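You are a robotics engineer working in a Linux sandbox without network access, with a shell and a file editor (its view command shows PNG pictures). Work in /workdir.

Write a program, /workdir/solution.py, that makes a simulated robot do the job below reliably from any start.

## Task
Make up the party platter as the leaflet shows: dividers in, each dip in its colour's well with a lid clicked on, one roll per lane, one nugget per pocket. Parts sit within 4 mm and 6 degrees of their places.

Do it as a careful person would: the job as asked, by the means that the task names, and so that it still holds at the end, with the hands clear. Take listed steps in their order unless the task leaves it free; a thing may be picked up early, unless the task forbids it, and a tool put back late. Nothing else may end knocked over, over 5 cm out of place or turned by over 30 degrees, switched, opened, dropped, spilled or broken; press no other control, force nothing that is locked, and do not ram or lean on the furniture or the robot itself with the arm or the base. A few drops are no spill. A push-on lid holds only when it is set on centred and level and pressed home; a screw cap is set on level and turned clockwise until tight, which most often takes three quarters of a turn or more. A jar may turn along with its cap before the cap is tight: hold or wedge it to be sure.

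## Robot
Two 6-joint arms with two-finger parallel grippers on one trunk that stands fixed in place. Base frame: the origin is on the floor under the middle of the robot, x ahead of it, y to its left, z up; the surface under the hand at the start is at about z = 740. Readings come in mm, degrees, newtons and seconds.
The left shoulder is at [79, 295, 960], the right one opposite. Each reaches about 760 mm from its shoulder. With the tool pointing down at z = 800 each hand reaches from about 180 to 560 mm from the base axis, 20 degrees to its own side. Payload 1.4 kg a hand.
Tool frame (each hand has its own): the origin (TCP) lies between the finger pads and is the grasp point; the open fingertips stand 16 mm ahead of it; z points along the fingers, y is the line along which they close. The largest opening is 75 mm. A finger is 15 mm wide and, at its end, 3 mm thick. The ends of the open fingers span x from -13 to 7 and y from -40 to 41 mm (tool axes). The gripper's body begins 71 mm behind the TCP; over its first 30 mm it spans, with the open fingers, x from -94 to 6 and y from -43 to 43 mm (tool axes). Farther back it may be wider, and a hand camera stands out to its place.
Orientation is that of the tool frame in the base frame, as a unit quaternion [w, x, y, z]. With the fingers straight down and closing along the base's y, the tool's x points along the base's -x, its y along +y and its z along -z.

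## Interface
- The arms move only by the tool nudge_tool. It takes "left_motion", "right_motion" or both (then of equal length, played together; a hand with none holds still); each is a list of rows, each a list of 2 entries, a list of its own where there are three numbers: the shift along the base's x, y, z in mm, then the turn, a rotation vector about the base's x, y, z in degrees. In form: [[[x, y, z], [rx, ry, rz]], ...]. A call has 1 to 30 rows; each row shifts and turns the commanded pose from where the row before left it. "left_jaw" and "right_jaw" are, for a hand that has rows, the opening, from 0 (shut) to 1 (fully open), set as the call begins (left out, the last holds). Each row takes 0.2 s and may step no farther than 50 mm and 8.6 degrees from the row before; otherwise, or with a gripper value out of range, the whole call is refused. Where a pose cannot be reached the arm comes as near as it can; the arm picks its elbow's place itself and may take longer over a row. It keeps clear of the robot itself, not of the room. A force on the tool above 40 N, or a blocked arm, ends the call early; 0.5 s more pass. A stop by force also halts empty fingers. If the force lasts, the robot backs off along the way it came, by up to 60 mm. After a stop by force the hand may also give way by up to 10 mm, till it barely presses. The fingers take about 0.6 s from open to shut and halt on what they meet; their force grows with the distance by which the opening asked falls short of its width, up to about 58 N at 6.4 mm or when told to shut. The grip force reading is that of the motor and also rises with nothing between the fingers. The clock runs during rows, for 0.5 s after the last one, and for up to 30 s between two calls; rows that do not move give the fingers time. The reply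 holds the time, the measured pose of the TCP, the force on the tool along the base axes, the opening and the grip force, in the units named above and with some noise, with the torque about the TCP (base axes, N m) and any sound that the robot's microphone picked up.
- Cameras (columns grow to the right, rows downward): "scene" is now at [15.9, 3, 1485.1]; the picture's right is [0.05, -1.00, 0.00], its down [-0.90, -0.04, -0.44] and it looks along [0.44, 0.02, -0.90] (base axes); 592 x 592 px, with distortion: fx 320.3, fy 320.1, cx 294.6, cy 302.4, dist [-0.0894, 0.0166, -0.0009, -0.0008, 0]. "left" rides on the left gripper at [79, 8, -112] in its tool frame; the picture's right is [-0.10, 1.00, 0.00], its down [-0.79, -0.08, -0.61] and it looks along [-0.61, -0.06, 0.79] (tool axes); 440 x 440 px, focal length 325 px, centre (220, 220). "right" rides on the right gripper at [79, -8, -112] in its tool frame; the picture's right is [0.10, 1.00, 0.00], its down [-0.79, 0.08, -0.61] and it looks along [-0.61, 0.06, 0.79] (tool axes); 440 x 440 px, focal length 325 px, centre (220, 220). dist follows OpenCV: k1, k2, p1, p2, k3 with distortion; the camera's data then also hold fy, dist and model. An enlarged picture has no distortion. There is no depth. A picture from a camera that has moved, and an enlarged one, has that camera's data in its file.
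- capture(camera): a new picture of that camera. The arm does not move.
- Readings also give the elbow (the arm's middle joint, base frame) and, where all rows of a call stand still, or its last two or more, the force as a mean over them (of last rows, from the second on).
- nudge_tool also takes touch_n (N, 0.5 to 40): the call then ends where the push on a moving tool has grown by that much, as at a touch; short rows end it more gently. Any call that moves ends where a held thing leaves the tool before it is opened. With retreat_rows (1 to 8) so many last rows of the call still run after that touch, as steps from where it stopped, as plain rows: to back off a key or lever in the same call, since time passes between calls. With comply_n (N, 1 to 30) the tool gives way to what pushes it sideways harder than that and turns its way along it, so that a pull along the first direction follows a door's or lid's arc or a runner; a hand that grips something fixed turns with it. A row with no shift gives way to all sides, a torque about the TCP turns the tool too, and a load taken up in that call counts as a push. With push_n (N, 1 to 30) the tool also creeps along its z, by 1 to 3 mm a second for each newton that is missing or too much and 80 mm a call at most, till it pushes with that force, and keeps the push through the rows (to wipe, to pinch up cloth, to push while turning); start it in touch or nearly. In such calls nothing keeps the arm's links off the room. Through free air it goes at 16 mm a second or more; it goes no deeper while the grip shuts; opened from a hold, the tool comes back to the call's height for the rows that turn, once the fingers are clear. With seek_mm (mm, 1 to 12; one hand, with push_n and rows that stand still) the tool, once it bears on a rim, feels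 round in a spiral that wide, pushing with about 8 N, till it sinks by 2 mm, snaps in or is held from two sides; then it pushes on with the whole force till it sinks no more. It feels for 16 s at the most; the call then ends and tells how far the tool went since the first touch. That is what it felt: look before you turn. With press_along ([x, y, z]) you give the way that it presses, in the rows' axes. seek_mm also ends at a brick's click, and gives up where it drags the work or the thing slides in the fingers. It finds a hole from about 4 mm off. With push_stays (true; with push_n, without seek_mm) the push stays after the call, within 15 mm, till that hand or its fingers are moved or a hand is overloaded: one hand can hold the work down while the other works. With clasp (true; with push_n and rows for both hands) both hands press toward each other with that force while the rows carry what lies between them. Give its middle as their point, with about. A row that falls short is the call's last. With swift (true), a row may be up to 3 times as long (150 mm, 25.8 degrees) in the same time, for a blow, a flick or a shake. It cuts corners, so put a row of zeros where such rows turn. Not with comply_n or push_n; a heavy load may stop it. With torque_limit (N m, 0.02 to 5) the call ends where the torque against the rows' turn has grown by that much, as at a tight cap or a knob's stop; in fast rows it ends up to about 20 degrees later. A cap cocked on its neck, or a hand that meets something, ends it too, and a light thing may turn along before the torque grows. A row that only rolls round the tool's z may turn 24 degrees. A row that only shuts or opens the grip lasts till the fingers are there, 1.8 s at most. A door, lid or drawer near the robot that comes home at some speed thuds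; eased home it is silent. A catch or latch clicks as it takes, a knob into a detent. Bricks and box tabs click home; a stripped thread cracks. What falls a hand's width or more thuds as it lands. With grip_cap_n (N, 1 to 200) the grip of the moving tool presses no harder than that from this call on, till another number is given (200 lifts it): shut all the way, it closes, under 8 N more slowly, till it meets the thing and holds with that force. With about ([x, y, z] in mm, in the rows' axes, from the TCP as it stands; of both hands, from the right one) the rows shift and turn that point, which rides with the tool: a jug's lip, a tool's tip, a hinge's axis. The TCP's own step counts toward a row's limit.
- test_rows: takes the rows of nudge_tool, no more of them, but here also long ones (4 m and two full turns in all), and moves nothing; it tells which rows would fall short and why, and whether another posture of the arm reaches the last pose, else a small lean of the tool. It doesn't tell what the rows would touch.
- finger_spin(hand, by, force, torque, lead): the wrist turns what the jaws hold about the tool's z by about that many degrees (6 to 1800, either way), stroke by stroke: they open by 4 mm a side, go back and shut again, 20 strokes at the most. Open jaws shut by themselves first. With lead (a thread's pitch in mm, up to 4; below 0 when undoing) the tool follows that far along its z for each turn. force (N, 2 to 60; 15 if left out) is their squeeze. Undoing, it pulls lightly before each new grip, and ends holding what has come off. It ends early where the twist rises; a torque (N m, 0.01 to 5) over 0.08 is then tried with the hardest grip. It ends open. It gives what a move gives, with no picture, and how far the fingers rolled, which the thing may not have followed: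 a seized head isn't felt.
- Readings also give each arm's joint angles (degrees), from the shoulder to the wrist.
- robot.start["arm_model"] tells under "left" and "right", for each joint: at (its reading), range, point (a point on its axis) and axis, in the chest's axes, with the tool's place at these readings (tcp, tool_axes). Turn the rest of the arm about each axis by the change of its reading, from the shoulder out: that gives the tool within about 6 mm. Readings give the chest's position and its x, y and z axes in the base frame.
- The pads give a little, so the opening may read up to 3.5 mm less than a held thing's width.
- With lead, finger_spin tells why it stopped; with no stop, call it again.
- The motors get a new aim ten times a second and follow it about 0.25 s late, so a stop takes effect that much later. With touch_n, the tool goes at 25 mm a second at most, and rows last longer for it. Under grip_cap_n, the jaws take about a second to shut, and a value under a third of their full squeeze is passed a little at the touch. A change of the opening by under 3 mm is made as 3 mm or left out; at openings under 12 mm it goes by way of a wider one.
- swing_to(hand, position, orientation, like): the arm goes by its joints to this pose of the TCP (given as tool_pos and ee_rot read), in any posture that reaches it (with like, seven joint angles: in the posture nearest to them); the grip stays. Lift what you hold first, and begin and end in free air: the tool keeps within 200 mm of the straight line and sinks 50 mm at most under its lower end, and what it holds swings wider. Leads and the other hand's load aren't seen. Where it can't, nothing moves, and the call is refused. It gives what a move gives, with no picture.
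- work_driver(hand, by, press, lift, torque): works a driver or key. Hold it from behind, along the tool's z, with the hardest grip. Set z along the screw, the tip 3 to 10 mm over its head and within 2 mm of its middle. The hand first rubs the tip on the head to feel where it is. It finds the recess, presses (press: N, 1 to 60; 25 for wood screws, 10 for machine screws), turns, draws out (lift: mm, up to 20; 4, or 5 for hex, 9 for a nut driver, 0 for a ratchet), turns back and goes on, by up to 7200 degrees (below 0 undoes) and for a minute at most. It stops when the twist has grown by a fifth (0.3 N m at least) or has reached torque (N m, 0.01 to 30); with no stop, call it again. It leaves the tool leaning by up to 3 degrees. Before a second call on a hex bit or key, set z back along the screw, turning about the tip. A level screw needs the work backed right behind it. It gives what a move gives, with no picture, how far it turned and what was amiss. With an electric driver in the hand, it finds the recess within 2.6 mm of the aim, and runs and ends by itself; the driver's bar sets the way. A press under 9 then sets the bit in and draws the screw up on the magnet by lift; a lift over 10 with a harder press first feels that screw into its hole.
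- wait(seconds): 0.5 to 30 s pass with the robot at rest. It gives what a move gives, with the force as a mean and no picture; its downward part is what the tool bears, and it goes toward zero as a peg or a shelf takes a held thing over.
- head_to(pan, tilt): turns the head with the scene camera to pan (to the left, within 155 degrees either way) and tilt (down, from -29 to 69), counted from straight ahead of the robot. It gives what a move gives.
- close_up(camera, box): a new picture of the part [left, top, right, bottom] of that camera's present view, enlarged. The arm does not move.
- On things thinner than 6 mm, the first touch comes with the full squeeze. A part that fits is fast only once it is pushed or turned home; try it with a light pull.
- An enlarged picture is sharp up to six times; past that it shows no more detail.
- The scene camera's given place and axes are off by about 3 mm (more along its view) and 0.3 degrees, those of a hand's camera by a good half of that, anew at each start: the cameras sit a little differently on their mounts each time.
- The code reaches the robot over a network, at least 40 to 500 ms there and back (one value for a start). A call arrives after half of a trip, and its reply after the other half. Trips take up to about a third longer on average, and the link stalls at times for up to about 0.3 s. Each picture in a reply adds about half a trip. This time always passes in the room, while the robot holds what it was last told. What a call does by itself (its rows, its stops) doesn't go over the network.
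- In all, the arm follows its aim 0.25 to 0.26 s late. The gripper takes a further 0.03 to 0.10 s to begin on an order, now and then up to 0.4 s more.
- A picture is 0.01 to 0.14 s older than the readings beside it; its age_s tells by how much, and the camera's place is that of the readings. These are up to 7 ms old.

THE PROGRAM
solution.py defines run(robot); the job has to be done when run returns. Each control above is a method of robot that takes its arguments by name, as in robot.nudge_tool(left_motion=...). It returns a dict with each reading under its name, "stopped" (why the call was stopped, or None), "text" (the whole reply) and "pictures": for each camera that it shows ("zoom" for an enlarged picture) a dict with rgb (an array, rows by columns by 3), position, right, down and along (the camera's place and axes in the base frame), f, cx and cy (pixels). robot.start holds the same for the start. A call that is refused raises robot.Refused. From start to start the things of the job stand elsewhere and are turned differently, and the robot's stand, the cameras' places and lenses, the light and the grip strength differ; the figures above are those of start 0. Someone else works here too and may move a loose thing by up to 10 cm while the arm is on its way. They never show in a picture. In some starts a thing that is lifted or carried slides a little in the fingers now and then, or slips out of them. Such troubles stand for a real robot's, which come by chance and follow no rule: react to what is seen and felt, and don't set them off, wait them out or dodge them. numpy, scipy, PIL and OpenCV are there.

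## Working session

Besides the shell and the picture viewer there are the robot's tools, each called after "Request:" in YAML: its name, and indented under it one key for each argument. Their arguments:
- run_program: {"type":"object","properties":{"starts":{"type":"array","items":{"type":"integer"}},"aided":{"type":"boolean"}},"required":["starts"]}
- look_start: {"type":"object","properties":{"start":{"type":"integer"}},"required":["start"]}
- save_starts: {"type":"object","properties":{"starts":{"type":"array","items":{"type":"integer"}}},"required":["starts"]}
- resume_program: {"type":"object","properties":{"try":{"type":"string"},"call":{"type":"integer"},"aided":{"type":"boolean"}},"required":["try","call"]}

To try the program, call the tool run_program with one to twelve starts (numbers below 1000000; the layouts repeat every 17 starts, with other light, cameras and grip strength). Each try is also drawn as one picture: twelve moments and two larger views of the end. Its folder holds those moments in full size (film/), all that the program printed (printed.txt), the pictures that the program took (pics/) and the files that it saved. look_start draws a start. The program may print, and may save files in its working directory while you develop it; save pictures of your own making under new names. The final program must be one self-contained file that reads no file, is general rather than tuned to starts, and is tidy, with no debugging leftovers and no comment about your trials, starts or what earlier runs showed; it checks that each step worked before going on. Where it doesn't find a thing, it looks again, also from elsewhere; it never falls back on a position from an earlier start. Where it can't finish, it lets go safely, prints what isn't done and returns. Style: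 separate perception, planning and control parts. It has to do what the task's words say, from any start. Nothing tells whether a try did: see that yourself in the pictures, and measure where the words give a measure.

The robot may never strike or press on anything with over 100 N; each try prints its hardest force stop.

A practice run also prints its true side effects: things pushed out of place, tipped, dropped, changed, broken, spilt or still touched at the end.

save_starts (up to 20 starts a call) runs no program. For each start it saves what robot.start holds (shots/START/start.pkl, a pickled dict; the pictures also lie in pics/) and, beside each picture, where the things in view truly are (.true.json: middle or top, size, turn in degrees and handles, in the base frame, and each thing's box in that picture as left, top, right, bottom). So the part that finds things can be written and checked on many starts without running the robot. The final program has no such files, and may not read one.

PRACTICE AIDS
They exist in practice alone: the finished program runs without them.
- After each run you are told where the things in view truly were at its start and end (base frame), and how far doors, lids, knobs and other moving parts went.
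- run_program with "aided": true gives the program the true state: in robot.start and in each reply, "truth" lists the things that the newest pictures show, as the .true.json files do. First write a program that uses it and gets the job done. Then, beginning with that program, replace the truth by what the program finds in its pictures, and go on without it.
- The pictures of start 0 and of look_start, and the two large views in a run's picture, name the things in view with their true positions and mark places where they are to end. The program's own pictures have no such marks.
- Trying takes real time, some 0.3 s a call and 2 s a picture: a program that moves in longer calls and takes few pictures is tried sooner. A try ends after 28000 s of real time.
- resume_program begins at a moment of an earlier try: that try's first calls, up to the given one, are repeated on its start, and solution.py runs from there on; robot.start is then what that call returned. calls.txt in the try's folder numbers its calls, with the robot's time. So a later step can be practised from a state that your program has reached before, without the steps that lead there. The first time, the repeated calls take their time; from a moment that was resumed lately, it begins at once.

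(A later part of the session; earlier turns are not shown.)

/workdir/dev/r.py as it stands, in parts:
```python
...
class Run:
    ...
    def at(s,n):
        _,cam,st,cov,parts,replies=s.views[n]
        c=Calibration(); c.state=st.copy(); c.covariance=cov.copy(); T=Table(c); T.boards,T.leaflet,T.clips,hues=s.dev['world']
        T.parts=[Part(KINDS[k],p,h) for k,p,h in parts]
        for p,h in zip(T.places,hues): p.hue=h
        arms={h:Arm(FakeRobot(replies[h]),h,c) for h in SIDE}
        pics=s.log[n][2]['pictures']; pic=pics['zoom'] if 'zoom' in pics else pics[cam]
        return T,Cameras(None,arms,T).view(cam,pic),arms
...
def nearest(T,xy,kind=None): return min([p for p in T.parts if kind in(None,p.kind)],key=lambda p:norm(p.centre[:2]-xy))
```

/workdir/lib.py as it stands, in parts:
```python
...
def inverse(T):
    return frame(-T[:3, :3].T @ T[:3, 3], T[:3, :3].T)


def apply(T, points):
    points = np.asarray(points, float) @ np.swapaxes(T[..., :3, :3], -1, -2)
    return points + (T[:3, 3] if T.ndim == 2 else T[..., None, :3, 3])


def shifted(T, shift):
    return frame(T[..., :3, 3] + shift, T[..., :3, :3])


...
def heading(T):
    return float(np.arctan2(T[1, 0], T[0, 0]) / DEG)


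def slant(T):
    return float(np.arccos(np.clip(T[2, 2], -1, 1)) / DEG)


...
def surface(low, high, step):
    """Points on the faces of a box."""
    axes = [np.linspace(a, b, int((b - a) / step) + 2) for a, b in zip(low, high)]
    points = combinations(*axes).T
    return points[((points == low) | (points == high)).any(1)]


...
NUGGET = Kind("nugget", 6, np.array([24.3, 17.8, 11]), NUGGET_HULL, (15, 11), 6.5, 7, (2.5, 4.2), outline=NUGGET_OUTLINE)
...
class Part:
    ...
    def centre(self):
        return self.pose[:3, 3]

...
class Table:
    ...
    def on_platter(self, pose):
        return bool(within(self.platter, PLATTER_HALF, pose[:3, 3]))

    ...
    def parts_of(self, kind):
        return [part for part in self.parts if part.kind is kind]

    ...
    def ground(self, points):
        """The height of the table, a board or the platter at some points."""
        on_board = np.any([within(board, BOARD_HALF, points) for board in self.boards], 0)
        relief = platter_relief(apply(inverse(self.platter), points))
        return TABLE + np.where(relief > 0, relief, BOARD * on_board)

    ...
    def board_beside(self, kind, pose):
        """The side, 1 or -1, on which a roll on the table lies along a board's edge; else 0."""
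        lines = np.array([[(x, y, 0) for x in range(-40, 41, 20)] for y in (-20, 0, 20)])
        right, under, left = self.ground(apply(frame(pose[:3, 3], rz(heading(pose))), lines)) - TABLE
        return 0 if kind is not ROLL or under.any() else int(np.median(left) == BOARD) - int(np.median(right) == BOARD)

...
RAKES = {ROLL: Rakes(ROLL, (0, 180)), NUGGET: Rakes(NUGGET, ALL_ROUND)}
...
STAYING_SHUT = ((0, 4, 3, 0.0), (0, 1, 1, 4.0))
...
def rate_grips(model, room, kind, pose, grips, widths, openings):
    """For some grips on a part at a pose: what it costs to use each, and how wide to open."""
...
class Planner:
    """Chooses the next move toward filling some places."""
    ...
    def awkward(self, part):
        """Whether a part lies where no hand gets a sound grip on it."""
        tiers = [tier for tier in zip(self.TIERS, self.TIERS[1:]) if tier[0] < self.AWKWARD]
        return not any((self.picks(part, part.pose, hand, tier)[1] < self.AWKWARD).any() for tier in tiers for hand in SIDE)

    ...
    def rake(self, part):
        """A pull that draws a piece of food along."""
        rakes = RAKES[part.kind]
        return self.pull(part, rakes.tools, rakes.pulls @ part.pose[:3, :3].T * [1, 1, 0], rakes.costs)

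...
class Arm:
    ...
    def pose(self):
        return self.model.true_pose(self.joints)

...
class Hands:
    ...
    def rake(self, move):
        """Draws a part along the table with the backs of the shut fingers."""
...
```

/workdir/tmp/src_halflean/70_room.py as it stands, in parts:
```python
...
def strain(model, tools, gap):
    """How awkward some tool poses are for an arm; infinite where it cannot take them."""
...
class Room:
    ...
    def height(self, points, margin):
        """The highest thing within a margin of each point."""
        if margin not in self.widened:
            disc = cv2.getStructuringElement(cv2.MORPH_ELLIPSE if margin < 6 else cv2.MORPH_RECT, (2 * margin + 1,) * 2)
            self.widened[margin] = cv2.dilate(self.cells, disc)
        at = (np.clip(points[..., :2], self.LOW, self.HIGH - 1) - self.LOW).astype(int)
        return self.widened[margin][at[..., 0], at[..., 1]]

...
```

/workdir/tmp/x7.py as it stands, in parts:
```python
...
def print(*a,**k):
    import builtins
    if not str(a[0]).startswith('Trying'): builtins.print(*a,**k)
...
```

```bash
cd /workdir; cat dev/y8.py; cat src/75_moves.py
```

```text
from r import *
import time
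def desc(m):
    R=m.grip[:3,:3]; lean=np.degrees(np.arcsin(R[2,1])); tilt=np.degrees(np.arctan2(-R[2,0],-R[2,2])); yaw=np.degrees(np.arctan2(-R[0,1],R[1,1]))
    W=m.part.pose@m.grip; tips=apply(W,np.array([(0,s*13,16.) for s in(-m.width/28,m.width/28)]))
    return '%s %s(%d,%d)->(%d,%d)%s c%.1f y%d t%d l%d a%d g%d/%d/%d worldlean %d tips z %s'%(m.hand[0],m.part.kind.name,*m.part.centre[:2],*m.goal[:2,3],'' if m.place else '*',m.cost,round(yaw),round(tilt),round(lean),m.grip[0,3],m.width,m.pick_gap,m.release_gap,np.degrees(np.arcsin(W[2,1])),tips[:,2].round(1))
for run,ns in (('035_start76',(442,466)),('034_start59',(458,571)),('026_start8',(444,)),('034_start60',(472,)),('027_start26',(448,))):
    R=Run(run)
    for n in ns:
        n=min(k for k in R.views if k>=n); T,v,arms=R.at(n)
        for p in T.parts_of(ROLL):
            if T.board_beside(ROLL,p.pose):
                f=T.locate(p,[v],9)
                if convincing(ROLL,f,.2): print('  fit',(f.pose[:3,3]-p.centre).round(1),f.matched,f.visible,round(slant(f.pose))); p.pose=f.pose
                else: p.pose=T.resting(ROLL,p.pose)[0]
        t=time.time(); place=next(pl for pl in T.places_of(ROLL) if not T.occupant(pl)); m=Planner(T).fill(place); print(run,n,desc(m),'%.1fs'%(time.time()-t))
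# ======================================================================================
# Planning: grips and moves
# ======================================================================================

class Grips:
    """The ways to hold a kind of part: tool poses in the part's frame, with a cost and a width each.

    The tool's axis passes through the part at a level above its middle and some way along it,
    and the fingertips reach a depth beyond that point. Fingers that lean by more than is safe tend to slip off.
    """

    def __init__(self, kind, levels, depths, yaws, tilts, leans=(0,), alongs=(0,), best_tilt=0, safe_lean=90):
        yaw, tilt, lean, along, level, depth = combinations(yaws, tilts, leans, alongs, levels, depths)
        R = pointing(yaw, tilt, lean)
        self.tools = frame(np.c_[along, 0 * along, level] + R[:, :, 2] * (depth - FINGER_TIP)[:, None], R)
        self.widths = np.ptp(R[:, :, 1] @ kind.hull.T, axis=1)
        skew = 0 if kind.round else abs(wrap(yaw, 180))
        self.costs = (((tilt - best_tilt) / 25) ** 2 + (lean / 11) ** 2 + (along / (0.35 * kind.half[0])) ** 2
                      + 3 * (1 - depth / depths[0]) ** 2 + level - levels[0]
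                      + np.interp(skew, (0, 65, 90), (0, 9, 8)) + 10 * (abs(lean) > safe_lean))


class Rakes:
    """The ways to draw a part along: tool poses in its frame at which the shut fingers slant down over its edge."""
    STANDOFF = 6.5

    def __init__(self, kind, yaws, leans=(40, 46, 51, 56), overlaps=range(22, 6, -3), pulls=(60, 36)):
        yaw, tilt, lean, side, overlap, pull = combinations(yaws, range(-45, 46, 15), leans, (-1, 1), overlaps, pulls)
        R = pointing(yaw, tilt, lean * side)
        back = R[:, :, 1] * side[:, None]
        way, edge = -unit(back * [1, 1, 0]), kind.hull[(back @ kind.hull.T).argmax(1)]
        touch = way * (way * edge).sum(1, keepdims=True) + UP * edge
        self.tools = frame(touch + back * self.STANDOFF + R[:, :, 2] * (overlap - FINGER_TIP)[:, None], R)
        self.pulls = way * pull[:, None]
        self.costs = (tilt / 30) ** 2 + abs(lean - leans[0]) / 16 + (overlaps[0] - overlap) / 3 + (pulls[0] - pull) / 10


ALL_ROUND = range(0, 360, 15)
RAKES = {ROLL: Rakes(ROLL, (0, 180)), NUGGET: Rakes(NUGGET, ALL_ROUND)}
ROLL_NUDGES = Rakes(ROLL, (0, 180), range(20, -36, -4), range(9, -6, -1), (26,))
GRIPS = {
    DIVIDER: Grips(DIVIDER, (9,), (10, 6), (0, 180), range(-20, 41, 5), alongs=range(-60, 61, 15), best_tilt=15),
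    CUP: Grips(CUP, (13,), (11, 8), ALL_ROUND, range(-20, 46, 5)),
    LID: Grips(LID, (1.5,), (4, 3, 2), ALL_ROUND, range(-20, 36, 5)),
    ROLL: Grips(ROLL, (0,), (7, 5, 3, 1), (0, 180), range(-30, 41, 10), range(-42, 43, 6), range(-30, 31, 15)),
    NUGGET: Grips(NUGGET, (0, 3), (7, 5, 3, 0, -3), ALL_ROUND, (*range(-30, 31, 10), 36, 42, 46, 49, 52),
                  (-20, -14, -7, 0, 7, 14, 20), safe_lean=10),
}

# Each: how much wider than the part the fingers open, the margins beside and under them, and what that costs.
PICK_OPENINGS = ((15, 4, 1.8, 0.0), (9, 2, 1.8, 0.7), (5.5, 1, 0.5, 2.5), (6, 1, -1, 8.0))
RELEASE_OPENINGS = ((9, 3, 2.2, 0.0), (5.5, 2, 2.2, 0.3), (5, 1, 1, 1.8))
STAYING_SHUT = ((0, 4, 3, 0.0), (0, 1, 1, 4.0))


def pick_openings(kind):
    """The fingers shut step by step; on a soft part, a step is to end just after they have met it.

    They also meet it more gently after a longer run-up.
    """
    if not kind.give:
        return PICK_OPENINGS
    return [(JAW_STEP * round(wider / JAW_STEP) + 0.6, margin, headroom, 1.8 * price)
            for wider, margin, headroom, price in PICK_OPENINGS]


@dataclass
class Move:
    """One pick and place, or one pull with shut fingers."""
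    part: Part
    hand: str
    grip: np.ndarray           # the tool in the part's frame
    width: float               # of the part between the fingers; none for a pull
    pick_gap: float
    release_gap: float
    goal: np.ndarray           # where the part is let go
    cost: float
    place: Place = None        # none for a stop on the way
    dip: float = 0.0           # by how much the fingers sink during a pull

    def rate(self, model, room, pose, openings):
        (cost,), (gap,) = rate_grips(model, room, self.part.kind, pose, self.grip[None], np.array([self.width]), openings)
        return cost, gap


def rate_grips(model, room, kind, pose, grips, widths, openings):
    """For some grips on a part at a pose: what it costs to use each, and how wide to open."""
    if not len(grips):
        return widths, widths
    tools, foot = pose @ grips, apply(pose, kind.hull)[..., 2].min()
    above = hovering(tools, foot)
    between = [shifted(tools, (above - tools)[:, :3, 3] * share) for share in (0.3, 0.6)]
    effort = strain(model, tools, widths.max() + 6)
    for stop in (above, *between):
        able = np.isfinite(effort)
        effort[able] = np.maximum(effort[able], strain(model, stop[able], widths.max() + 6))
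    costs, gaps = np.full(len(tools), np.inf), np.zeros(len(tools))
    for width, (wider, margin, headroom, price) in itertools.product(np.unique(widths.round()), openings):
        left = np.flatnonzero(np.isfinite(effort) & np.isinf(costs) & (widths.round() == width))
        limits = (14, FULL_GAP) if wider else (0, 0)
        points = hand_points(width, np.clip(width + wider, *limits))
        for stop in (tools, *between):
            left = left[room.clearance(stop[left], points, margin) > headroom]
        costs[left], gaps[left] = effort[left] + price, np.clip(widths[left] + wider, *limits)
    return costs, gaps


class Planner:
    """Chooses the next move toward filling some places."""
    EASY, AWKWARD, RELAY = 5.0, 8.0, 2.0
    TIERS = 0, 1, 2.5, 5, 8, 12, np.inf

    def __init__(self, table, setbacks=0):
        self.table, self.setbacks = table, setbacks
        self.models = {hand: table.calibration.arm(hand) for hand in SIDE}
        self.rooms, self.known_picks = {}, {}

    def room(self, part):
        if part not in self.rooms:
            self.rooms[part] = Room(self.table, without=part)
        return self.rooms[part]

    def varied(self, costs):
        """After setbacks, other ways get their turn."""
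        return costs + np.random.default_rng(self.setbacks).random(len(costs)) * min(0.5 * self.setbacks, 4)

    def picks(self, part, pose, hand, tier):
        """The grips of one range of cost that take a part at a pose, with their costs and openings."""
        key = part, pose.tobytes(), hand, tier
        if key not in self.known_picks:
            grips = GRIPS[part.kind]
            own = self.varied(grips.costs)
            chosen = np.flatnonzero((own >= tier[0]) & (own < tier[1]))
            costs, gaps = rate_grips(self.models[hand], self.room(part), part.kind, pose,
                                     grips.tools[chosen], grips.widths[chosen], pick_openings(part.kind))
            self.known_picks[key] = chosen, costs + own[chosen], gaps
        return self.known_picks[key]

    def direct(self, part, start, goal, limit=np.inf):
        """The best single move that takes a part from one pose to another for less than a limit."""
        kind, grips, room, best = part.kind, GRIPS[part.kind], self.room(part), None
        for tier, (hand, model) in itertools.product(zip(self.TIERS, self.TIERS[1:]), self.models.items()):
            if tier[0] >= limit:
                break
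            chosen, pick_costs, pick_gaps = self.picks(part, start, hand, tier)
            for turn, drop in itertools.product(range(0, 360, 30 if kind.round else 180), (0, 1.5, 3) if kind.food else (0,)):
                able = np.flatnonzero(pick_costs < limit)
                end = shifted(goal @ frame(R=rz(turn)), UP * drop)
                tools, widths = grips.tools[chosen[able]], grips.widths[chosen[able]]
                costs, gaps = rate_grips(model, room, kind, end, tools, widths, RELEASE_OPENINGS)
                costs += pick_costs[able] + 0.3 * drop + abs(wrap(heading(end) - heading(start))) / 200
                if costs.min(initial=np.inf) < limit:
                    k, limit = costs.argmin(), costs.min()
                    best = Move(part, hand, tools[k], widths[k], pick_gaps[able[k]], gaps[k], end, limit)
        return best

    def stops(self, part):
        """Free, level spots on the boards where a part can be put down on its way, the handiest first."""
        table, kind, room = self.table, part.kind, self.room(part)
        x, y, yaw = combinations(range(250, 480, 25), range(-450, 460, 25), (0, 90))
        spots = frame(np.c_[x, y, 0 * x + TABLE + BOARD + kind.half[2]], table.platter[:3, :3] @ rz(yaw))
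        under = apply(spots, surface(-kind.half * [1, 1, 0], kind.half * [1, 1, 0], 8))
        level = (room.height(under, 14) < TABLE + BOARD + 1) & (room.height(under, 0) > TABLE + BOARD - 1)
        spots = spots[level.all(1) & (np.linalg.norm(spots[:, :3, 3] - part.centre, axis=1) > 30)]
        order = np.linalg.norm(spots[:, :2, 3] - (330, np.sign(part.centre[1]) * 230), axis=1).argsort()
        return list(spots[order[:15:3]]) if kind is not DIVIDER else []

    def relay(self, part, place, limit):
        """The first of several moves that take a part to a place, with the cost of them all."""
        table, goal, best = self.table, self.table.goal(place), None
        pockets = [table.goal(other) for other in table.places_of(part.kind)
                   if part.kind is NUGGET and other is not place and not table.blocker(other)]
        for stop in pockets + self.stops(part):
            first = self.direct(part, part.pose, stop, limit - self.RELAY)
            if first:
                second = self.direct(part, stop, goal, limit - self.RELAY - first.cost)
                first.cost += self.RELAY + (second.cost if second else 40 + norm(stop[:3, 3] - goal[:3, 3]) / 50)
                if first.cost < limit:
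                    best, limit = first, first.cost
        return best

    def awkward(self, part):
        """Whether a part lies where no hand gets a sound grip on it."""
        tiers = [tier for tier in zip(self.TIERS, self.TIERS[1:]) if tier[0] < self.AWKWARD]
        return not any((self.picks(part, part.pose, hand, tier)[1] < self.AWKWARD).any() for tier in tiers for hand in SIDE)

    def pull(self, part, grips, pulls, own_costs, dip=0.0):
        """The best of some pulls on a part with shut fingers; those toward where the hands work well come first."""
        room, half, moves = self.room(part), part.kind.half, []
        swept = apply(part.pose, surface(-half, half, 10)) + pulls[:, None] * np.linspace(0.25, 1, 4)[:, None, None, None]
        free = room.height(swept, 2).max((0, 2)) < self.table.ground(part.corners).max() + 2
        stages = [inverse(part.pose) @ shifted(part.pose @ grips, (pulls - UP * dip) * share) for share in (0, 0.35, 1)]
        for hand, model in self.models.items():
            handy = unit((shoulder(hand) + [300, 0, 0] - part.centre) * [1, 1, 0])
            costs = np.where(free, self.varied(own_costs) + 10 * (1 - unit(pulls) @ handy), np.inf)
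            for tools in stages:
                able = np.isfinite(costs)
                costs[able] += rate_grips(model, room, part.kind, part.pose, tools[able], 0 * costs[able], STAYING_SHUT)[0]
            k = costs.argmin()
            if np.isfinite(costs[k]):
                moves.append(Move(part, hand, grips[k], 0, 0, 0, shifted(part.pose, pulls[k]), costs[k], dip=dip))
        return min(moves, key=lambda move: move.cost, default=None)

    def rake(self, part):
        """A pull that draws a piece of food along."""
        rakes = RAKES[part.kind]
        return self.pull(part, rakes.tools, rakes.pulls @ part.pose[:3, :3].T * [1, 1, 0], rakes.costs)

    def nudge(self, roll):
        """A short pull that draws a roll away from the edge of a board, and its raised flank down."""
        away = ROLL_NUDGES.pulls[:, 1] * self.table.board_beside(ROLL, roll.pose) < 0
        pulls = ROLL_NUDGES.pulls @ roll.pose[:3, :3].T * [1, 1, 0]
        return self.pull(roll, ROLL_NUDGES.tools[away], pulls[away], ROLL_NUDGES.costs[away], dip=9)

    def topple(self, part):
        """A pull that lays a nugget flat that stands on its edge."""
        way = unit(part.pose[:3, 2] * [-1, -1, 0])
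        R = pointing(*combinations(ALL_ROUND, range(-30, 51, 10), (-20, 0, 20)))
        tools = frame(part.centre + 6 * UP - 22 * way - R[:, :, 2] * FINGER_TIP, R)
        costs = 20 * (1 + R[:, 2, 2]) + np.where(R[:, :, 2] @ way < -0.4, np.inf, 0)
        return self.pull(part, inverse(part.pose) @ tools, np.tile(26 * way, (len(R), 1)), costs)

    def aside(self, part):
        """The best move that lays a part down on a free spot."""
        best = None
        for stop in self.stops(part):
            best = self.direct(part, part.pose, stop, best.cost if best else np.inf) or best
        return best

    def fill(self, place):
        table, best = self.table, None
        blocker = table.blocker(place)
        if blocker and not table.suits(blocker, place):
            return self.aside(blocker)
        kept = [table.occupant(other) for other in table.places[:table.places.index(place)]]
        parts = [blocker] if blocker else [part for part in table.parts if table.suits(part, place) and part not in kept]
        for part in sorted(parts, key=table.settled):
            if not (best and table.settled(part) and best.cost < self.EASY):
                best = self.direct(part, part.pose, table.goal(place), best.cost if best else np.inf) or best
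        if best:
            best.place = place
        for part in parts if not best or best.cost > self.EASY else ():
            best = self.relay(part, place, best.cost if best else np.inf) or best
        for part in [best.part] if best else parts:
            if part.kind is NUGGET and slant(part.pose) > ON_EDGE:
                best = self.topple(part) or best
            elif table.board_beside(part.kind, part.pose):
                best = self.nudge(part) or self.aside(part) or best
            elif part.kind in RAKES and not table.on_platter(part.pose) and self.awkward(part):
                best = self.rake(part) or best
        return best

    def still_reachable(self, move, goal):
        """Whether a move's grip can put its part down at a pose."""
        return np.isfinite(move.rate(self.models[move.hand], self.room(move.part), goal, RELEASE_OPENINGS)[0])

    def still_possible(self, move):
        """Whether a move's grip suits its part as now seen; sets the opening anew."""
        openings = pick_openings(move.part.kind) if move.width else STAYING_SHUT
        cost, move.pick_gap = move.rate(self.models[move.hand], self.room(move.part), move.part.pose, openings)
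        return np.isfinite(cost)

    def press(self, lid):
        """The hand and the tool pose that put shut fingertips on the middle of a lid."""
        R = pointing(*combinations(ALL_ROUND, range(-20, 36, 5)))
        lowest = np.c_[np.clip(-R[:, 2, 0] * 30, -4, 5), 0 * R[:, 2, 0], 0 * R[:, 2, 0] + FINGER_TIP]
        tools = frame(lid.centre + UP * LID.half[2] - (R @ lowest[..., None])[..., 0], R)
        costs = {hand: strain(model, tools, 0) + strain(model, hovering(tools, lid.centre[2]), 0) + 10 * (1 + R[:, 2, 2])
                 for hand, model in self.models.items()}
        hand = min(costs, key=lambda hand: costs[hand].min())
        return hand, tools[costs[hand].argmin()]

    def next_move(self, places):
        return next(filter(None, map(self.fill, places)), None)
```

```bash
cd /workdir; cat dev/r.py; grep -n "MOVE\|survey\|SETBACK" runs/038_start86/out.txt | cut -c1-130 | tail -40; grep -h "nugget(7" runs/0*/out.txt | cut -c1-130
```

```text
import sys; sys.path[:0]=['/workdir/dev','/workdir']
from w import *
class FakeRobot:
    def __init__(s,start): s.start=start
class Run:
    def __init__(s,name):
        import glob; d=glob.glob('/workdir/runs/%s*'%name)[0]; s.dir=d
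        s.log=pickle.load(open(d+'/log.pkl','rb')); s.dev=pickle.load(open(d+'/dev.pkl','rb')); s.views={v[0]:v for v in s.dev['views']}
    def at(s,n):
        _,cam,st,cov,parts,replies=s.views[n]
        c=Calibration(); c.state=st.copy(); c.covariance=cov.copy(); T=Table(c); T.boards,T.leaflet,T.clips,hues=s.dev['world']
        T.parts=[Part(KINDS[k],p,h) for k,p,h in parts]
        for p,h in zip(T.places,hues): p.hue=h
        arms={h:Arm(FakeRobot(replies[h]),h,c) for h in SIDE}
        pics=s.log[n][2]['pictures']; pic=pics['zoom'] if 'zoom' in pics else pics[cam]
        return T,Cameras(None,arms,T).view(cam,pic),arms
def crop(v,centre,edges,mask=None,r=42,size=300,reach=1.2,img=None,gain=1):
    u=v.project(centre); s=v.scale(centre)*r; k=size/(2*s)
    img=v.rgb if img is None else img
    M=np.array([[k,0,size/2-k*(u[0]-.5)],[0,k,size/2-k*(u[1]-.5)]]); im=(cv2.warpAffine(img.astype(np.float32),M,(size,size),flags=cv2.INTER_CUBIC)*gain).clip(0,255).astype(np.uint8).copy()
    if im.ndim==2: im=np.dstack([im]*3).copy()
    for e in edges:
        if not len(e.points): continue
        o,vis,f=find_edges(v,e,reach,mask); uv=(v.project(e.points)-u)*k+size/2
        for a,b,c,d in zip(uv,o,vis,f): cv2.circle(im,tuple(int(x) for x in a),1,(0,255,0) if d and abs(b)<.9 else (255,0,0) if c else (0,0,255),-1)
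    return im
def nearest(T,xy,kind=None): return min([p for p in T.parts if kind in(None,p.kind)],key=lambda p:norm(p.centre[:2]-xy))
42:#192 t457 MOVE r dip(442,-269)->(331,-14) c0.0 y90 t0 l0 a0 g51/66/60
49:#222 survey [2, 3, 3, 6, 6]
50:#222 t527 MOVE r lid(356,-316)->(487,-14) c0.8 y-75 t-10 l0 a0 g56/71/62
60:#258 t610 MOVE r lid(532,-326)->(409,-14) c0.2 y90 t0 l0 a0 g57/72/66
70:#295 t672 MOVE r lid(434,-324)->(331,-14) c1.1 y90 t0 l0 a0 g57/72/62
80:#338 survey [2, 3, 3, 6, 6]
81:#338 t812 MOVE l roll(341,375)->(507,92) c1.3 y0 t0 l0 a0 g28/44/33
88:#362 t868 MOVE l roll(457,378)->(468,92) c1.0 y180 t0 l0 a0 g28/44/33
95:#388 t930 MOVE l roll(398,374)->(428,92) c0.7 y180 t0 l0 a0 g28/44/37
102:#412 t984 MOVE l roll(514,378)->(389,91) c1.0 y180 t0 l0 a0 g28/44/33
109:#436 t1038 MOVE l roll(293,419)->(349,91) c1.1 y180 t0 l0 a0 g28/44/33
116:#460 t1093 MOVE l roll(593,434)->(310,91) c3.3 y0 t30 l0 a-5 g28/44/33
123:#489 survey [2, 3, 3, 6, 6]
124:#489 t771 MOVE r nugget(286,236)->(487,-149) c4.5 y180 t36 l0 a0 g35/50/44
131:#513 t1159 MOVE l nugget(582,374)->(409,-150) c4.8 y0 t42 l0 a0 g35/50/44
138:#538 t1228 MOVE r nugget(412,-151)->(409,-150) c2.3 y0 t10 l0 a0 g35/44/44
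145:#564 t1295 MOVE l nugget(399,243)->(331,-150) c2.5 y0 t-10 l0 a0 g35/50/44
152:#591 t1416 MOVE l nugget(546,243)->(486,-92) c5.9 y180 t42 l0 a0 g35/50/40
160:#618 t1354 MOVE r nugget(489,-94)->(486,-92) c2.6 y180 t10 l0 a0 g35/44/41
168:#646 t1550 MOVE r nugget(489,-89)->(486,-92) c4.4 y180 t10 l0 a0 g35/41/41
175:#669 t1492 MOVE l nugget(459,249)->(409,-92) c3.3 y0 t20 l0 a0 g35/50/41
183:#697 t1607 MOVE r nugget(409,-91)->(409,-92) c2.0 y0 t0 l0 a0 g35/44/41
190:#723 SETBACK no nugget is found that can be put in (64, 70)
191:#727 survey [2, 3, 3, 6, 6]
192:#727 SETBACK no nugget is found that can be put in (64, 70)
193:#730 survey [2, 3, 3, 6, 6]
194:#730 SETBACK no nugget is found that can be put in (64, 70)
195:#733 survey [2, 3, 3, 6, 6]
196:#733 SETBACK no nugget is found that can be put in (64, 70)
197:#736 survey [2, 3, 3, 6, 6]
198:#736 SETBACK no nugget is found that can be put in (64, 70)
199:#739 survey [2, 3, 3, 6, 6]
200:#739 SETBACK no nugget is found that can be put in (64, 70)
201:#742 survey [2, 3, 3, 6, 6]
202:#742 SETBACK no nugget is found that can be put in (64, 70)
203:#745 survey [2, 3, 3, 6, 6]
204:#745 SETBACK no nugget is found that can be put in (64, 70)
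205:#748 survey [2, 3, 3, 6, 6]
206:#748 SETBACK no nugget is found that can be put in (64, 70)
207:#751 survey [2, 3, 3, 6, 6]
#664 t1508 MOVE l nugget(749,225)->(350,250)* c21.2 y-45 t52 l-7 a0 g48/64/58
#667 t1521 MOVE l nugget(748,228)->(325,250)* c22.9 y-45 t52 l-14 a0 g48/57/57
#686 t1562 MOVE l nugget(759,227)->(350,250)* c27.2 y-30 t52 l-20 a0 g43/53/53
#689 t1573 MOVE l nugget(756,227)->(350,250)* c26.7 y165 t52 l-20 a0 g37/42/46
#691 t1578 MOVE l nugget(755,228)->(350,250)* c25.0 y-30 t52 l-14 a0 g44/53/53
#693 t1583 MOVE l nugget(758,232)->(350,250)* c27.2 y-30 t52 l-20 a0 g43/53/53
#620 t1381 MOVE l nugget(749,225)->(692,242)* c3.2 y15 t15 l-56 a0 g0/0/0
#644 t1472 MOVE l nugget(741,228)->(685,249)* c1.6 y-165 t0 l56 a0 g0/0/0
#664 t1536 MOVE l nugget(717,235)->(659,252)* c0.9 y-165 t0 l51 a0 g0/0/0
#1188 t2697 MOVE l nugget(764,244)->(704,244)* c6.0 y135 t30 l56 a0 g0/0/0
#1192 t2717 MOVE l nugget(760,249)->(700,245)* c10.6 y135 t45 l56 a0 g0/0/0
#1221 t2812 MOVE l nugget(732,238)->(325,225)* c12.3 y-165 t49 l0 a0 g37/52/46
#891 t1804 MOVE l nugget(701,306)->(325,250)* c6.7 y0 t42 l0 a0 g35/51/45
#620 t1397 MOVE l nugget(749,224)->(692,241)* c5.5 y15 t15 l-56 a0 g0/0/0
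#694 t1467 MOVE l nugget(711,232)->(654,251)* c0.9 y-165 t0 l51 a0 g0/0/0
#685 t1465 MOVE l nugget(765,244)->(705,239)* c6.7 y135 t30 l56 a0 g0/0/0
#707 t1536 MOVE l nugget(725,239)->(325,250)* c11.8 y-165 t49 l7 a0 g37/52/46
#818 t1645 MOVE l nugget(701,306)->(325,250)* c8.8 y0 t42 l-7 a0 g35/44/44
#738 t1755 MOVE l nugget(700,306)->(325,225)* c6.7 y0 t42 l0 a0 g35/51/45
#320 t673 MOVE l nugget(750,223)->(693,240)* c5.9 y15 t15 l-56 a0 g0/0/0
#342 t793 MOVE l nugget(732,230)->(676,253)* c1.6 y-165 t0 l56 a0 g0/0/0
#881 t1759 MOVE l nugget(749,224)->(692,242)* c5.2 y15 t15 l-56 a0 g0/0/0
#903 t1879 MOVE l nugget(717,235)->(660,255)* c1.1 y-165 t0 l56 a0 g0/0/0
#817 t1794 MOVE l nugget(765,244)->(708,224)* c6.9 y150 t45 l56 a0 g0/0/0
#840 t1918 MOVE l nugget(723,229)->(710,206)* c14.8 y63 t-56 l75 a0 g0/0/0
#843 t1928 MOVE l nugget(727,233)->(669,249)* c2.0 y-60 t0 l-56 a0 g0/0/0
#718 t1786 MOVE l nugget(702,306)->(325,225)* c8.4 y0 t36 l-7 a0 g35/50/44
#767 t1634 MOVE l nugget(765,245)->(705,241)* c6.9 y135 t30 l56 a0 g0/0/0
#790 t1758 MOVE l nugget(720,241)->(325,200)* c10.9 y180 t52 l7 a0 g35/50/44
```

```bash
cd /workdir/dev; cat > y9.py <<'EOF'
from r import *
import time
R=Run('038_start86')
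print(sorted(R.views)[-12:])
for n in sorted(R.views)[-3:]:
    T,v,arms=R.at(n)
    for p in T.parts_of(NUGGET): print(n,p.centre.round(1),round(heading(p.pose)),round(slant(p.pose)))
p=nearest(T,(753,226)); P=Planner(T)
print('awk',P.awkward(p),'rake',P.rake(p), T.board_beside(p.kind,p.pose), T.on_platter(p.pose))
print(T.boards)
rakes=RAKES[NUGGET]; pulls=rakes.pulls @ p.pose[:3, :3].T * [1, 1, 0]
room=P.room(p); half=p.kind.half
swept = apply(p.pose, surface(-half, half, 10)) + pulls[:, None] * np.linspace(0.25, 1, 4)[:, None, None, None]
free = room.height(swept, 2).max((0, 2)) < T.ground(p.corners).max() + 2
print('free',free.sum(),len(free), T.ground(p.corners))
m=P.models['left']
tools=p.pose@rakes.tools
s=strain(m,tools,6); print('reach',np.isfinite(s).sum(), (np.isfinite(s)&free).sum())
for share in (0,.35,1):
    st=inverse(p.pose) @ shifted(p.pose @ rakes.tools, pulls * share)
    c=rate_grips(m,room,NUGGET,p.pose,st,np.zeros(len(st)),STAYING_SHUT)[0]; print(share,np.isfinite(c).sum(),(np.isfinite(c)&free).sum())
EOF
python3 y9.py; cd ..; cat src/70_room.py; grep -n "def strain" -A32 src/20_robot.py src/70_room.py | head -70
```

```text
[740, 741, 742, 743, 744, 745, 746, 747, 748, 749, 750, 751]
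749 [ 329.1 -150.3  757.2] 180 2
749 [488.6 -93.3 757.1] -177 1
749 [410.2 -91.6 757.0] 0 1
749 [ 488.0 -151.1  757.0] 178 2
749 [ 410.0 -149.3  757.1] 2 0
749 [ 749.9  226.2  750.2] 54 2
750 [ 329.1 -150.3  757.2] 180 2
750 [488.6 -93.3 757.1] -177 1
750 [410.2 -91.6 757.0] 0 1
750 [ 488.0 -151.1  757.0] 178 2
750 [ 410.0 -149.3  757.1] 2 0
750 [ 749.9  226.2  750.2] 54 2
751 [ 329.1 -150.3  757.2] 180 2
751 [488.6 -93.3 757.1] -177 1
751 [410.2 -91.6 757.0] 0 1
751 [ 488.0 -151.1  757.0] 178 2
751 [ 410.0 -149.3  757.1] 2 0
751 [ 749.9  226.2  750.2] 54 2
awk True rake None 0 False
[array([[  1.0,  -0.0,   0.0, 428.4],
       [  0.0,   1.0,   0.0, 318.0],
       [  0.0,   0.0,   1.0, 740.0],
       [  0.0,   0.0,   0.0,   1.0]]), array([[   1.0,   -0.0,    0.0,  447.4],
       [   0.0,    1.0,    0.0, -331.0],
       [   0.0,    0.0,    1.0,  740.0],
       [   0.0,    0.0,    0.0,    1.0]])]
free 10752 16128 [ 740.0  740.0  740.0  740.0  740.0  740.0  740.0  740.0  740.0  740.0  740.0  740.0  740.0  740.0  740.0  740.0  740.0  740.0  740.0  740.0  740.0  740.0  740.0  740.0  740.0  740.0  740.0  740.0
  740.0  740.0  740.0  740.0  740.0  740.0  740.0  740.0  740.0  740.0  740.0  740.0  740.0  740.0  740.0]
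reach 648 384
0 0 0
0.35 2 2
1 48 37
# ======================================================================================
# Planning: where a hand fits
# ======================================================================================

CARRY_HEIGHT = TABLE + 60      # above everything that lies on the table
HALF_TABLE = 640.0             # the hands stay within this much to either side of the middle between the boards


def finger_points(shut, opened):
    """Points on both fingers, from the pads at one opening to the backs at a wider one."""
    points = []
    for z in (16, 13, 9, 4, -2, -9, -17, -26, -38, -52, -66):
        back = np.interp(z, (-70, -25, 2, 14, 16), (-70, -42, -16, -7, -4))
        front = np.interp(z, (11, 16), (8, 5))
        thickness = np.interp(z, (-66, -53, -30, -5, 11, 16), (24, 22, 13, 4.6, 3, 2))
        xs = np.linspace(back, front, 5)
        points += [(x, side * y, z) for x in xs for side in (-1, 1) for y in (shut / 2 + 1, opened / 2 + thickness)]
    return np.array(points)


CAMERA_POINTS = np.vstack([lathe((15, -21), (26, -5), (24, 12)), [(0, 0, -26)]])[:, ::-1] * [-1, 1, 1] + [86, 0, -129]
BODY_POINTS = np.vstack([surface((-98, -52, -104), (10, 52, -68), 14), CAMERA_POINTS,
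                         lathe((38, -125), (55, -150), (75, -175), (70, -220)) - [WRIST_TO_TCP[0], 0, 0]])


def hand_points(shut, opened):
    return np.vstack([finger_points(shut, opened), BODY_POINTS])


def guarded_points(gap):
    """The edges of the boxes around a hand that the robot keeps clear of its own body."""
    boxes = [((-9, 7), gap / 2 + 3.3, (-20, 16)), ((-52, 6.5), gap / 2 + 13.8, (-51, -22)),
             ((-85, 6), gap / 2 + 24, (-68, -51)), ((-94, 6), 43, (-101, -71))]
    edges = [combinations(xs, (-y, y), np.linspace(*zs, 7)).T for xs, y, zs in boxes]
    return np.vstack(edges + [CAMERA_POINTS])


def strain(model, tools, gap):
    """How awkward some tool poses are for an arm; infinite where it cannot take them."""
    q = model.rough_joints(tools)
    slack = np.nan_to_num(np.minimum(q - JOINT_LOW, JOINT_HIGH - q), nan=-1)
    stretch = 6 * ramp(np.nan_to_num(q[..., 2]), 62, JOINT_LOW[2]) ** 2
    cost = np.where(slack.min(-1) > 0, (ramp(slack, 14, 0) ** 2).sum(-1) + stretch, np.inf)
    near = np.isfinite(cost) & (tools[..., 0, 3] < PLATE_HIGH[0] + 200)
    points = apply(forward(model.hand, q[near]), guarded_points(gap))
    from_plate = np.linalg.norm(np.maximum(np.maximum(PLATE_LOW - points, points - PLATE_HIGH), 0), axis=-1)
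    from_arm = np.linalg.norm((points - shoulder(model.hand))[..., :2], axis=-1) - 62
    room = np.minimum(from_plate, from_arm).min(-1, initial=np.inf)
    cost[near] += np.where(room > 7.5, ramp(room, 20, 7.5) ** 2, np.inf)
    return cost


class Room:
    """A map of how high things reach, in cells of one mm."""
    LOW, HIGH = np.array([60, -760]), np.array([1000, 760])

    def __init__(self, table, without=None):
        self.cells = np.full(self.HIGH - self.LOW, TABLE, np.float32)
        self.widened = {}
        for board in table.boards:
            self.add(apply(board, box((*-BOARD_HALF, 0), (*BOARD_HALF, BOARD))))
        middle = np.mean([board[1, 3] for board in table.boards])
        for side in (-1, 1):
            self.fence(middle + side * HALF_TABLE, side)
        for clip in table.clips:
            self.add(apply(clip, CLIP_RAIL))
        self.add_relief(table.platter, block([*PLATTER_HALF, 0]), platter_relief)
        self.add_relief(table.leaflet, LEAFLET, lambda points: np.interp(points[..., 0], *LEAFLET[:3, ::2].T, 0, 0)
                        * (abs(points[..., 1]) < LEAFLET[:, 1].max()))
        for part in table.parts:
            if part is not without:
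                self.add(part.corners)

    def window(self, points):
        low, high = (np.clip(v[:2], self.LOW, self.HIGH).astype(int) for v in (points.min(0) - 2, points.max(0) + 3))
        (a, b), (c, d) = low - self.LOW, high - self.LOW
        return self.cells[a:c, b:d], low, high

    def add(self, corners):
        cells, low, _ = self.window(corners)
        if cells.size:
            body = np.zeros(cells.shape, np.float32)
            outline = cv2.convexHull((corners[:, 1::-1] - low[::-1]).astype(np.float32))[:, 0]
            fill(body, outline, float(corners[:, 2].max()))
            np.maximum(cells, body, out=cells)

    def fence(self, y, side):
        """Bars everything to one side of a line."""
        self.cells[:, (np.arange(self.LOW[1], self.HIGH[1]) - y) * side > 0] = 2 * TABLE

    def add_relief(self, pose, corners, relief):
        cells, low, high = self.window(apply(pose, corners))
        points = apply(inverse(pose), ground_grid(low + 0.5, high, TABLE, 1))
        np.maximum(cells, TABLE + relief(points).astype(np.float32), out=cells)

    def height(self, points, margin):
        """The highest thing within a margin of each point."""
        if margin not in self.widened:
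            disc = cv2.getStructuringElement(cv2.MORPH_ELLIPSE if margin < 6 else cv2.MORPH_RECT, (2 * margin + 1,) * 2)
            self.widened[margin] = cv2.dilate(self.cells, disc)
        at = (np.clip(points[..., :2], self.LOW, self.HIGH - 1) - self.LOW).astype(int)
        return self.widened[margin][at[..., 0], at[..., 1]]

    def clearance(self, poses, points, margin):
        """How far a body stays above everything, at each of some poses."""
        points = apply(poses, points)
        return (points[..., 2] - self.height(points, margin)).min(-1)


def way_out(tool):
    """The line along which open fingers come and go: upward, clear of the plate, and along their pads."""
    closing = tool[..., :3, 1]
    wish = UP + [0.6, 0, 0] * ramp(apply(tool, [[0, 0, FINGER_TIP]])[..., 0] - PLATE_HIGH[0], 45, 20)
    return unit(wish - closing * (closing * wish).sum(-1, keepdims=True))


def hovering(tool, foot):
    """The pose on the way out at which a part's foot has risen to the carrying height."""
    way = way_out(tool)
    return shifted(tool, way * np.maximum(CARRY_HEIGHT - foot, 30) / way[..., 2:])


def route(model, room, start, end, points, gap):
    """Joint angles that lead from one posture to another with the hand's points in free air."""
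    ends = model.rough_pose(np.array([start, end]))
    count = int(max(norm(difference(*ends)[:3]) / 22, abs(end - start).max() / 5)) + 3
    t = np.linspace(0, 1, count)[:, None]
    direct = model.rough_pose(start + (end - start) * t)
    lowest = apply(direct, points)[..., 2].min(1, keepdims=True)
    floor, bulge = min(lowest[0, 0], lowest[-1, 0]), np.minimum(1.4 * np.sin(np.pi * t), 1)
    inward = (shoulder(model.hand) + [290, 0, 0] - direct[:, :3, 3]) * [1, 1, 0]
    for rise, pull in ((0, 0), (0, 0.15), (35, 0), (35, 0.3), (90, 0), (90, 0.4), (90, 0.8), (160, 0.8)):
        tools = shifted(direct, UP * np.maximum(floor + rise * bulge - lowest, 0) + pull * bulge * inward)
        if np.isfinite(strain(model, tools[1:-1], gap)).all():
            clearance = room.clearance(tools, points, 12)
            if clearance.min() >= min(6, clearance[0], clearance[-1]):
                return model.rough_joints(tools)[1:]
    return None


def lookout(model, room, target, yaw, tilt=0.0, distance=280.0):
    """A tool pose, as near to the wish as may be, from which the hand's camera sees a point past the fingers."""
    turn, nod, lean, farther = combinations(range(-60, 61, 10), range(-40, 31, 10), (-20, 0, 20), (-0.25, 0, 0.25, 0.5))
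    R = pointing(yaw + turn, tilt + nod, lean)
    ahead = model.mount[:3, 3] + np.outer(distance * (1 + farther), model.mount[:3, :3] @ [0, -0.17, 1])
    tools = frame(target - (R @ ahead[..., None])[..., 0], R)
    cost = (turn / 30) ** 2 + (nod / 25) ** 2 + (lean / 20) ** 2 + (farther / 0.25) ** 2 + 2 * strain(model, tools, FULL_GAP)
    points = hand_points(FULL_GAP, FULL_GAP)
    cost[(room.clearance(tools, points, 25) < 20) | (apply(tools, points)[..., 2].min(1) < CARRY_HEIGHT)] = np.inf
    return tools[cost.argmin()] if np.isfinite(cost.min()) else None


src/70_room.py:38:def strain(model, tools, gap):
src/70_room.py-39-    """How awkward some tool poses are for an arm; infinite where it cannot take them."""
src/70_room.py-40-    q = model.rough_joints(tools)
src/70_room.py-41-    slack = np.nan_to_num(np.minimum(q - JOINT_LOW, JOINT_HIGH - q), nan=-1)
src/70_room.py-42-    stretch = 6 * ramp(np.nan_to_num(q[..., 2]), 62, JOINT_LOW[2]) ** 2
src/70_room.py-43-    cost = np.where(slack.min(-1) > 0, (ramp(slack, 14, 0) ** 2).sum(-1) + stretch, np.inf)
src/70_room.py-44-    near = np.isfinite(cost) & (tools[..., 0, 3] < PLATE_HIGH[0] + 200)
src/70_room.py-45-    points = apply(forward(model.hand, q[near]), guarded_points(gap))
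src/70_room.py-46-    from_plate = np.linalg.norm(np.maximum(np.maximum(PLATE_LOW - points, points - PLATE_HIGH), 0), axis=-1)
src/70_room.py-47-    from_arm = np.linalg.norm((points - shoulder(model.hand))[..., :2], axis=-1) - 62
src/70_room.py-48-    room = np.minimum(from_plate, from_arm).min(-1, initial=np.inf)
src/70_room.py-49-    cost[near] += np.where(room > 7.5, ramp(room, 20, 7.5) ** 2, np.inf)
src/70_room.py-50-    return cost
src/70_room.py-51-
src/70_room.py-52-
src/70_room.py-53-class Room:
src/70_room.py-54-    """A map of how high things reach, in cells of one mm."""
src/70_room.py-55-    LOW, HIGH = np.array([60, -760]), np.array([1000, 760])
src/70_room.py-56-
src/70_room.py-57-    def __init__(self, table, without=None):
src/70_room.py-58-        self.cells = np.full(self.HIGH - self.LOW, TABLE, np.float32)
src/70_room.py-59-        self.widened = {}
src/70_room.py-60-        for board in table.boards:
src/70_room.py-61-            self.add(apply(board, box((*-BOARD_HALF, 0), (*BOARD_HALF, BOARD))))
src/70_room.py-62-        middle = np.mean([board[1, 3] for board in table.boards])
src/70_room.py-63-        for side in (-1, 1):
src/70_room.py-64-            self.fence(middle + side * HALF_TABLE, side)
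src/70_room.py-65-        for clip in table.clips:
src/70_room.py-66-            self.add(apply(clip, CLIP_RAIL))
src/70_room.py-67-        self.add_relief(table.platter, block([*PLATTER_HALF, 0]), platter_relief)
src/70_room.py-68-        self.add_relief(table.leaflet, LEAFLET, lambda points: np.interp(points[..., 0], *LEAFLET[:3, ::2].T, 0, 0)
src/70_room.py-69-                        * (abs(points[..., 1]) < LEAFLET[:, 1].max()))
src/70_room.py-70-        for part in table.parts:
```

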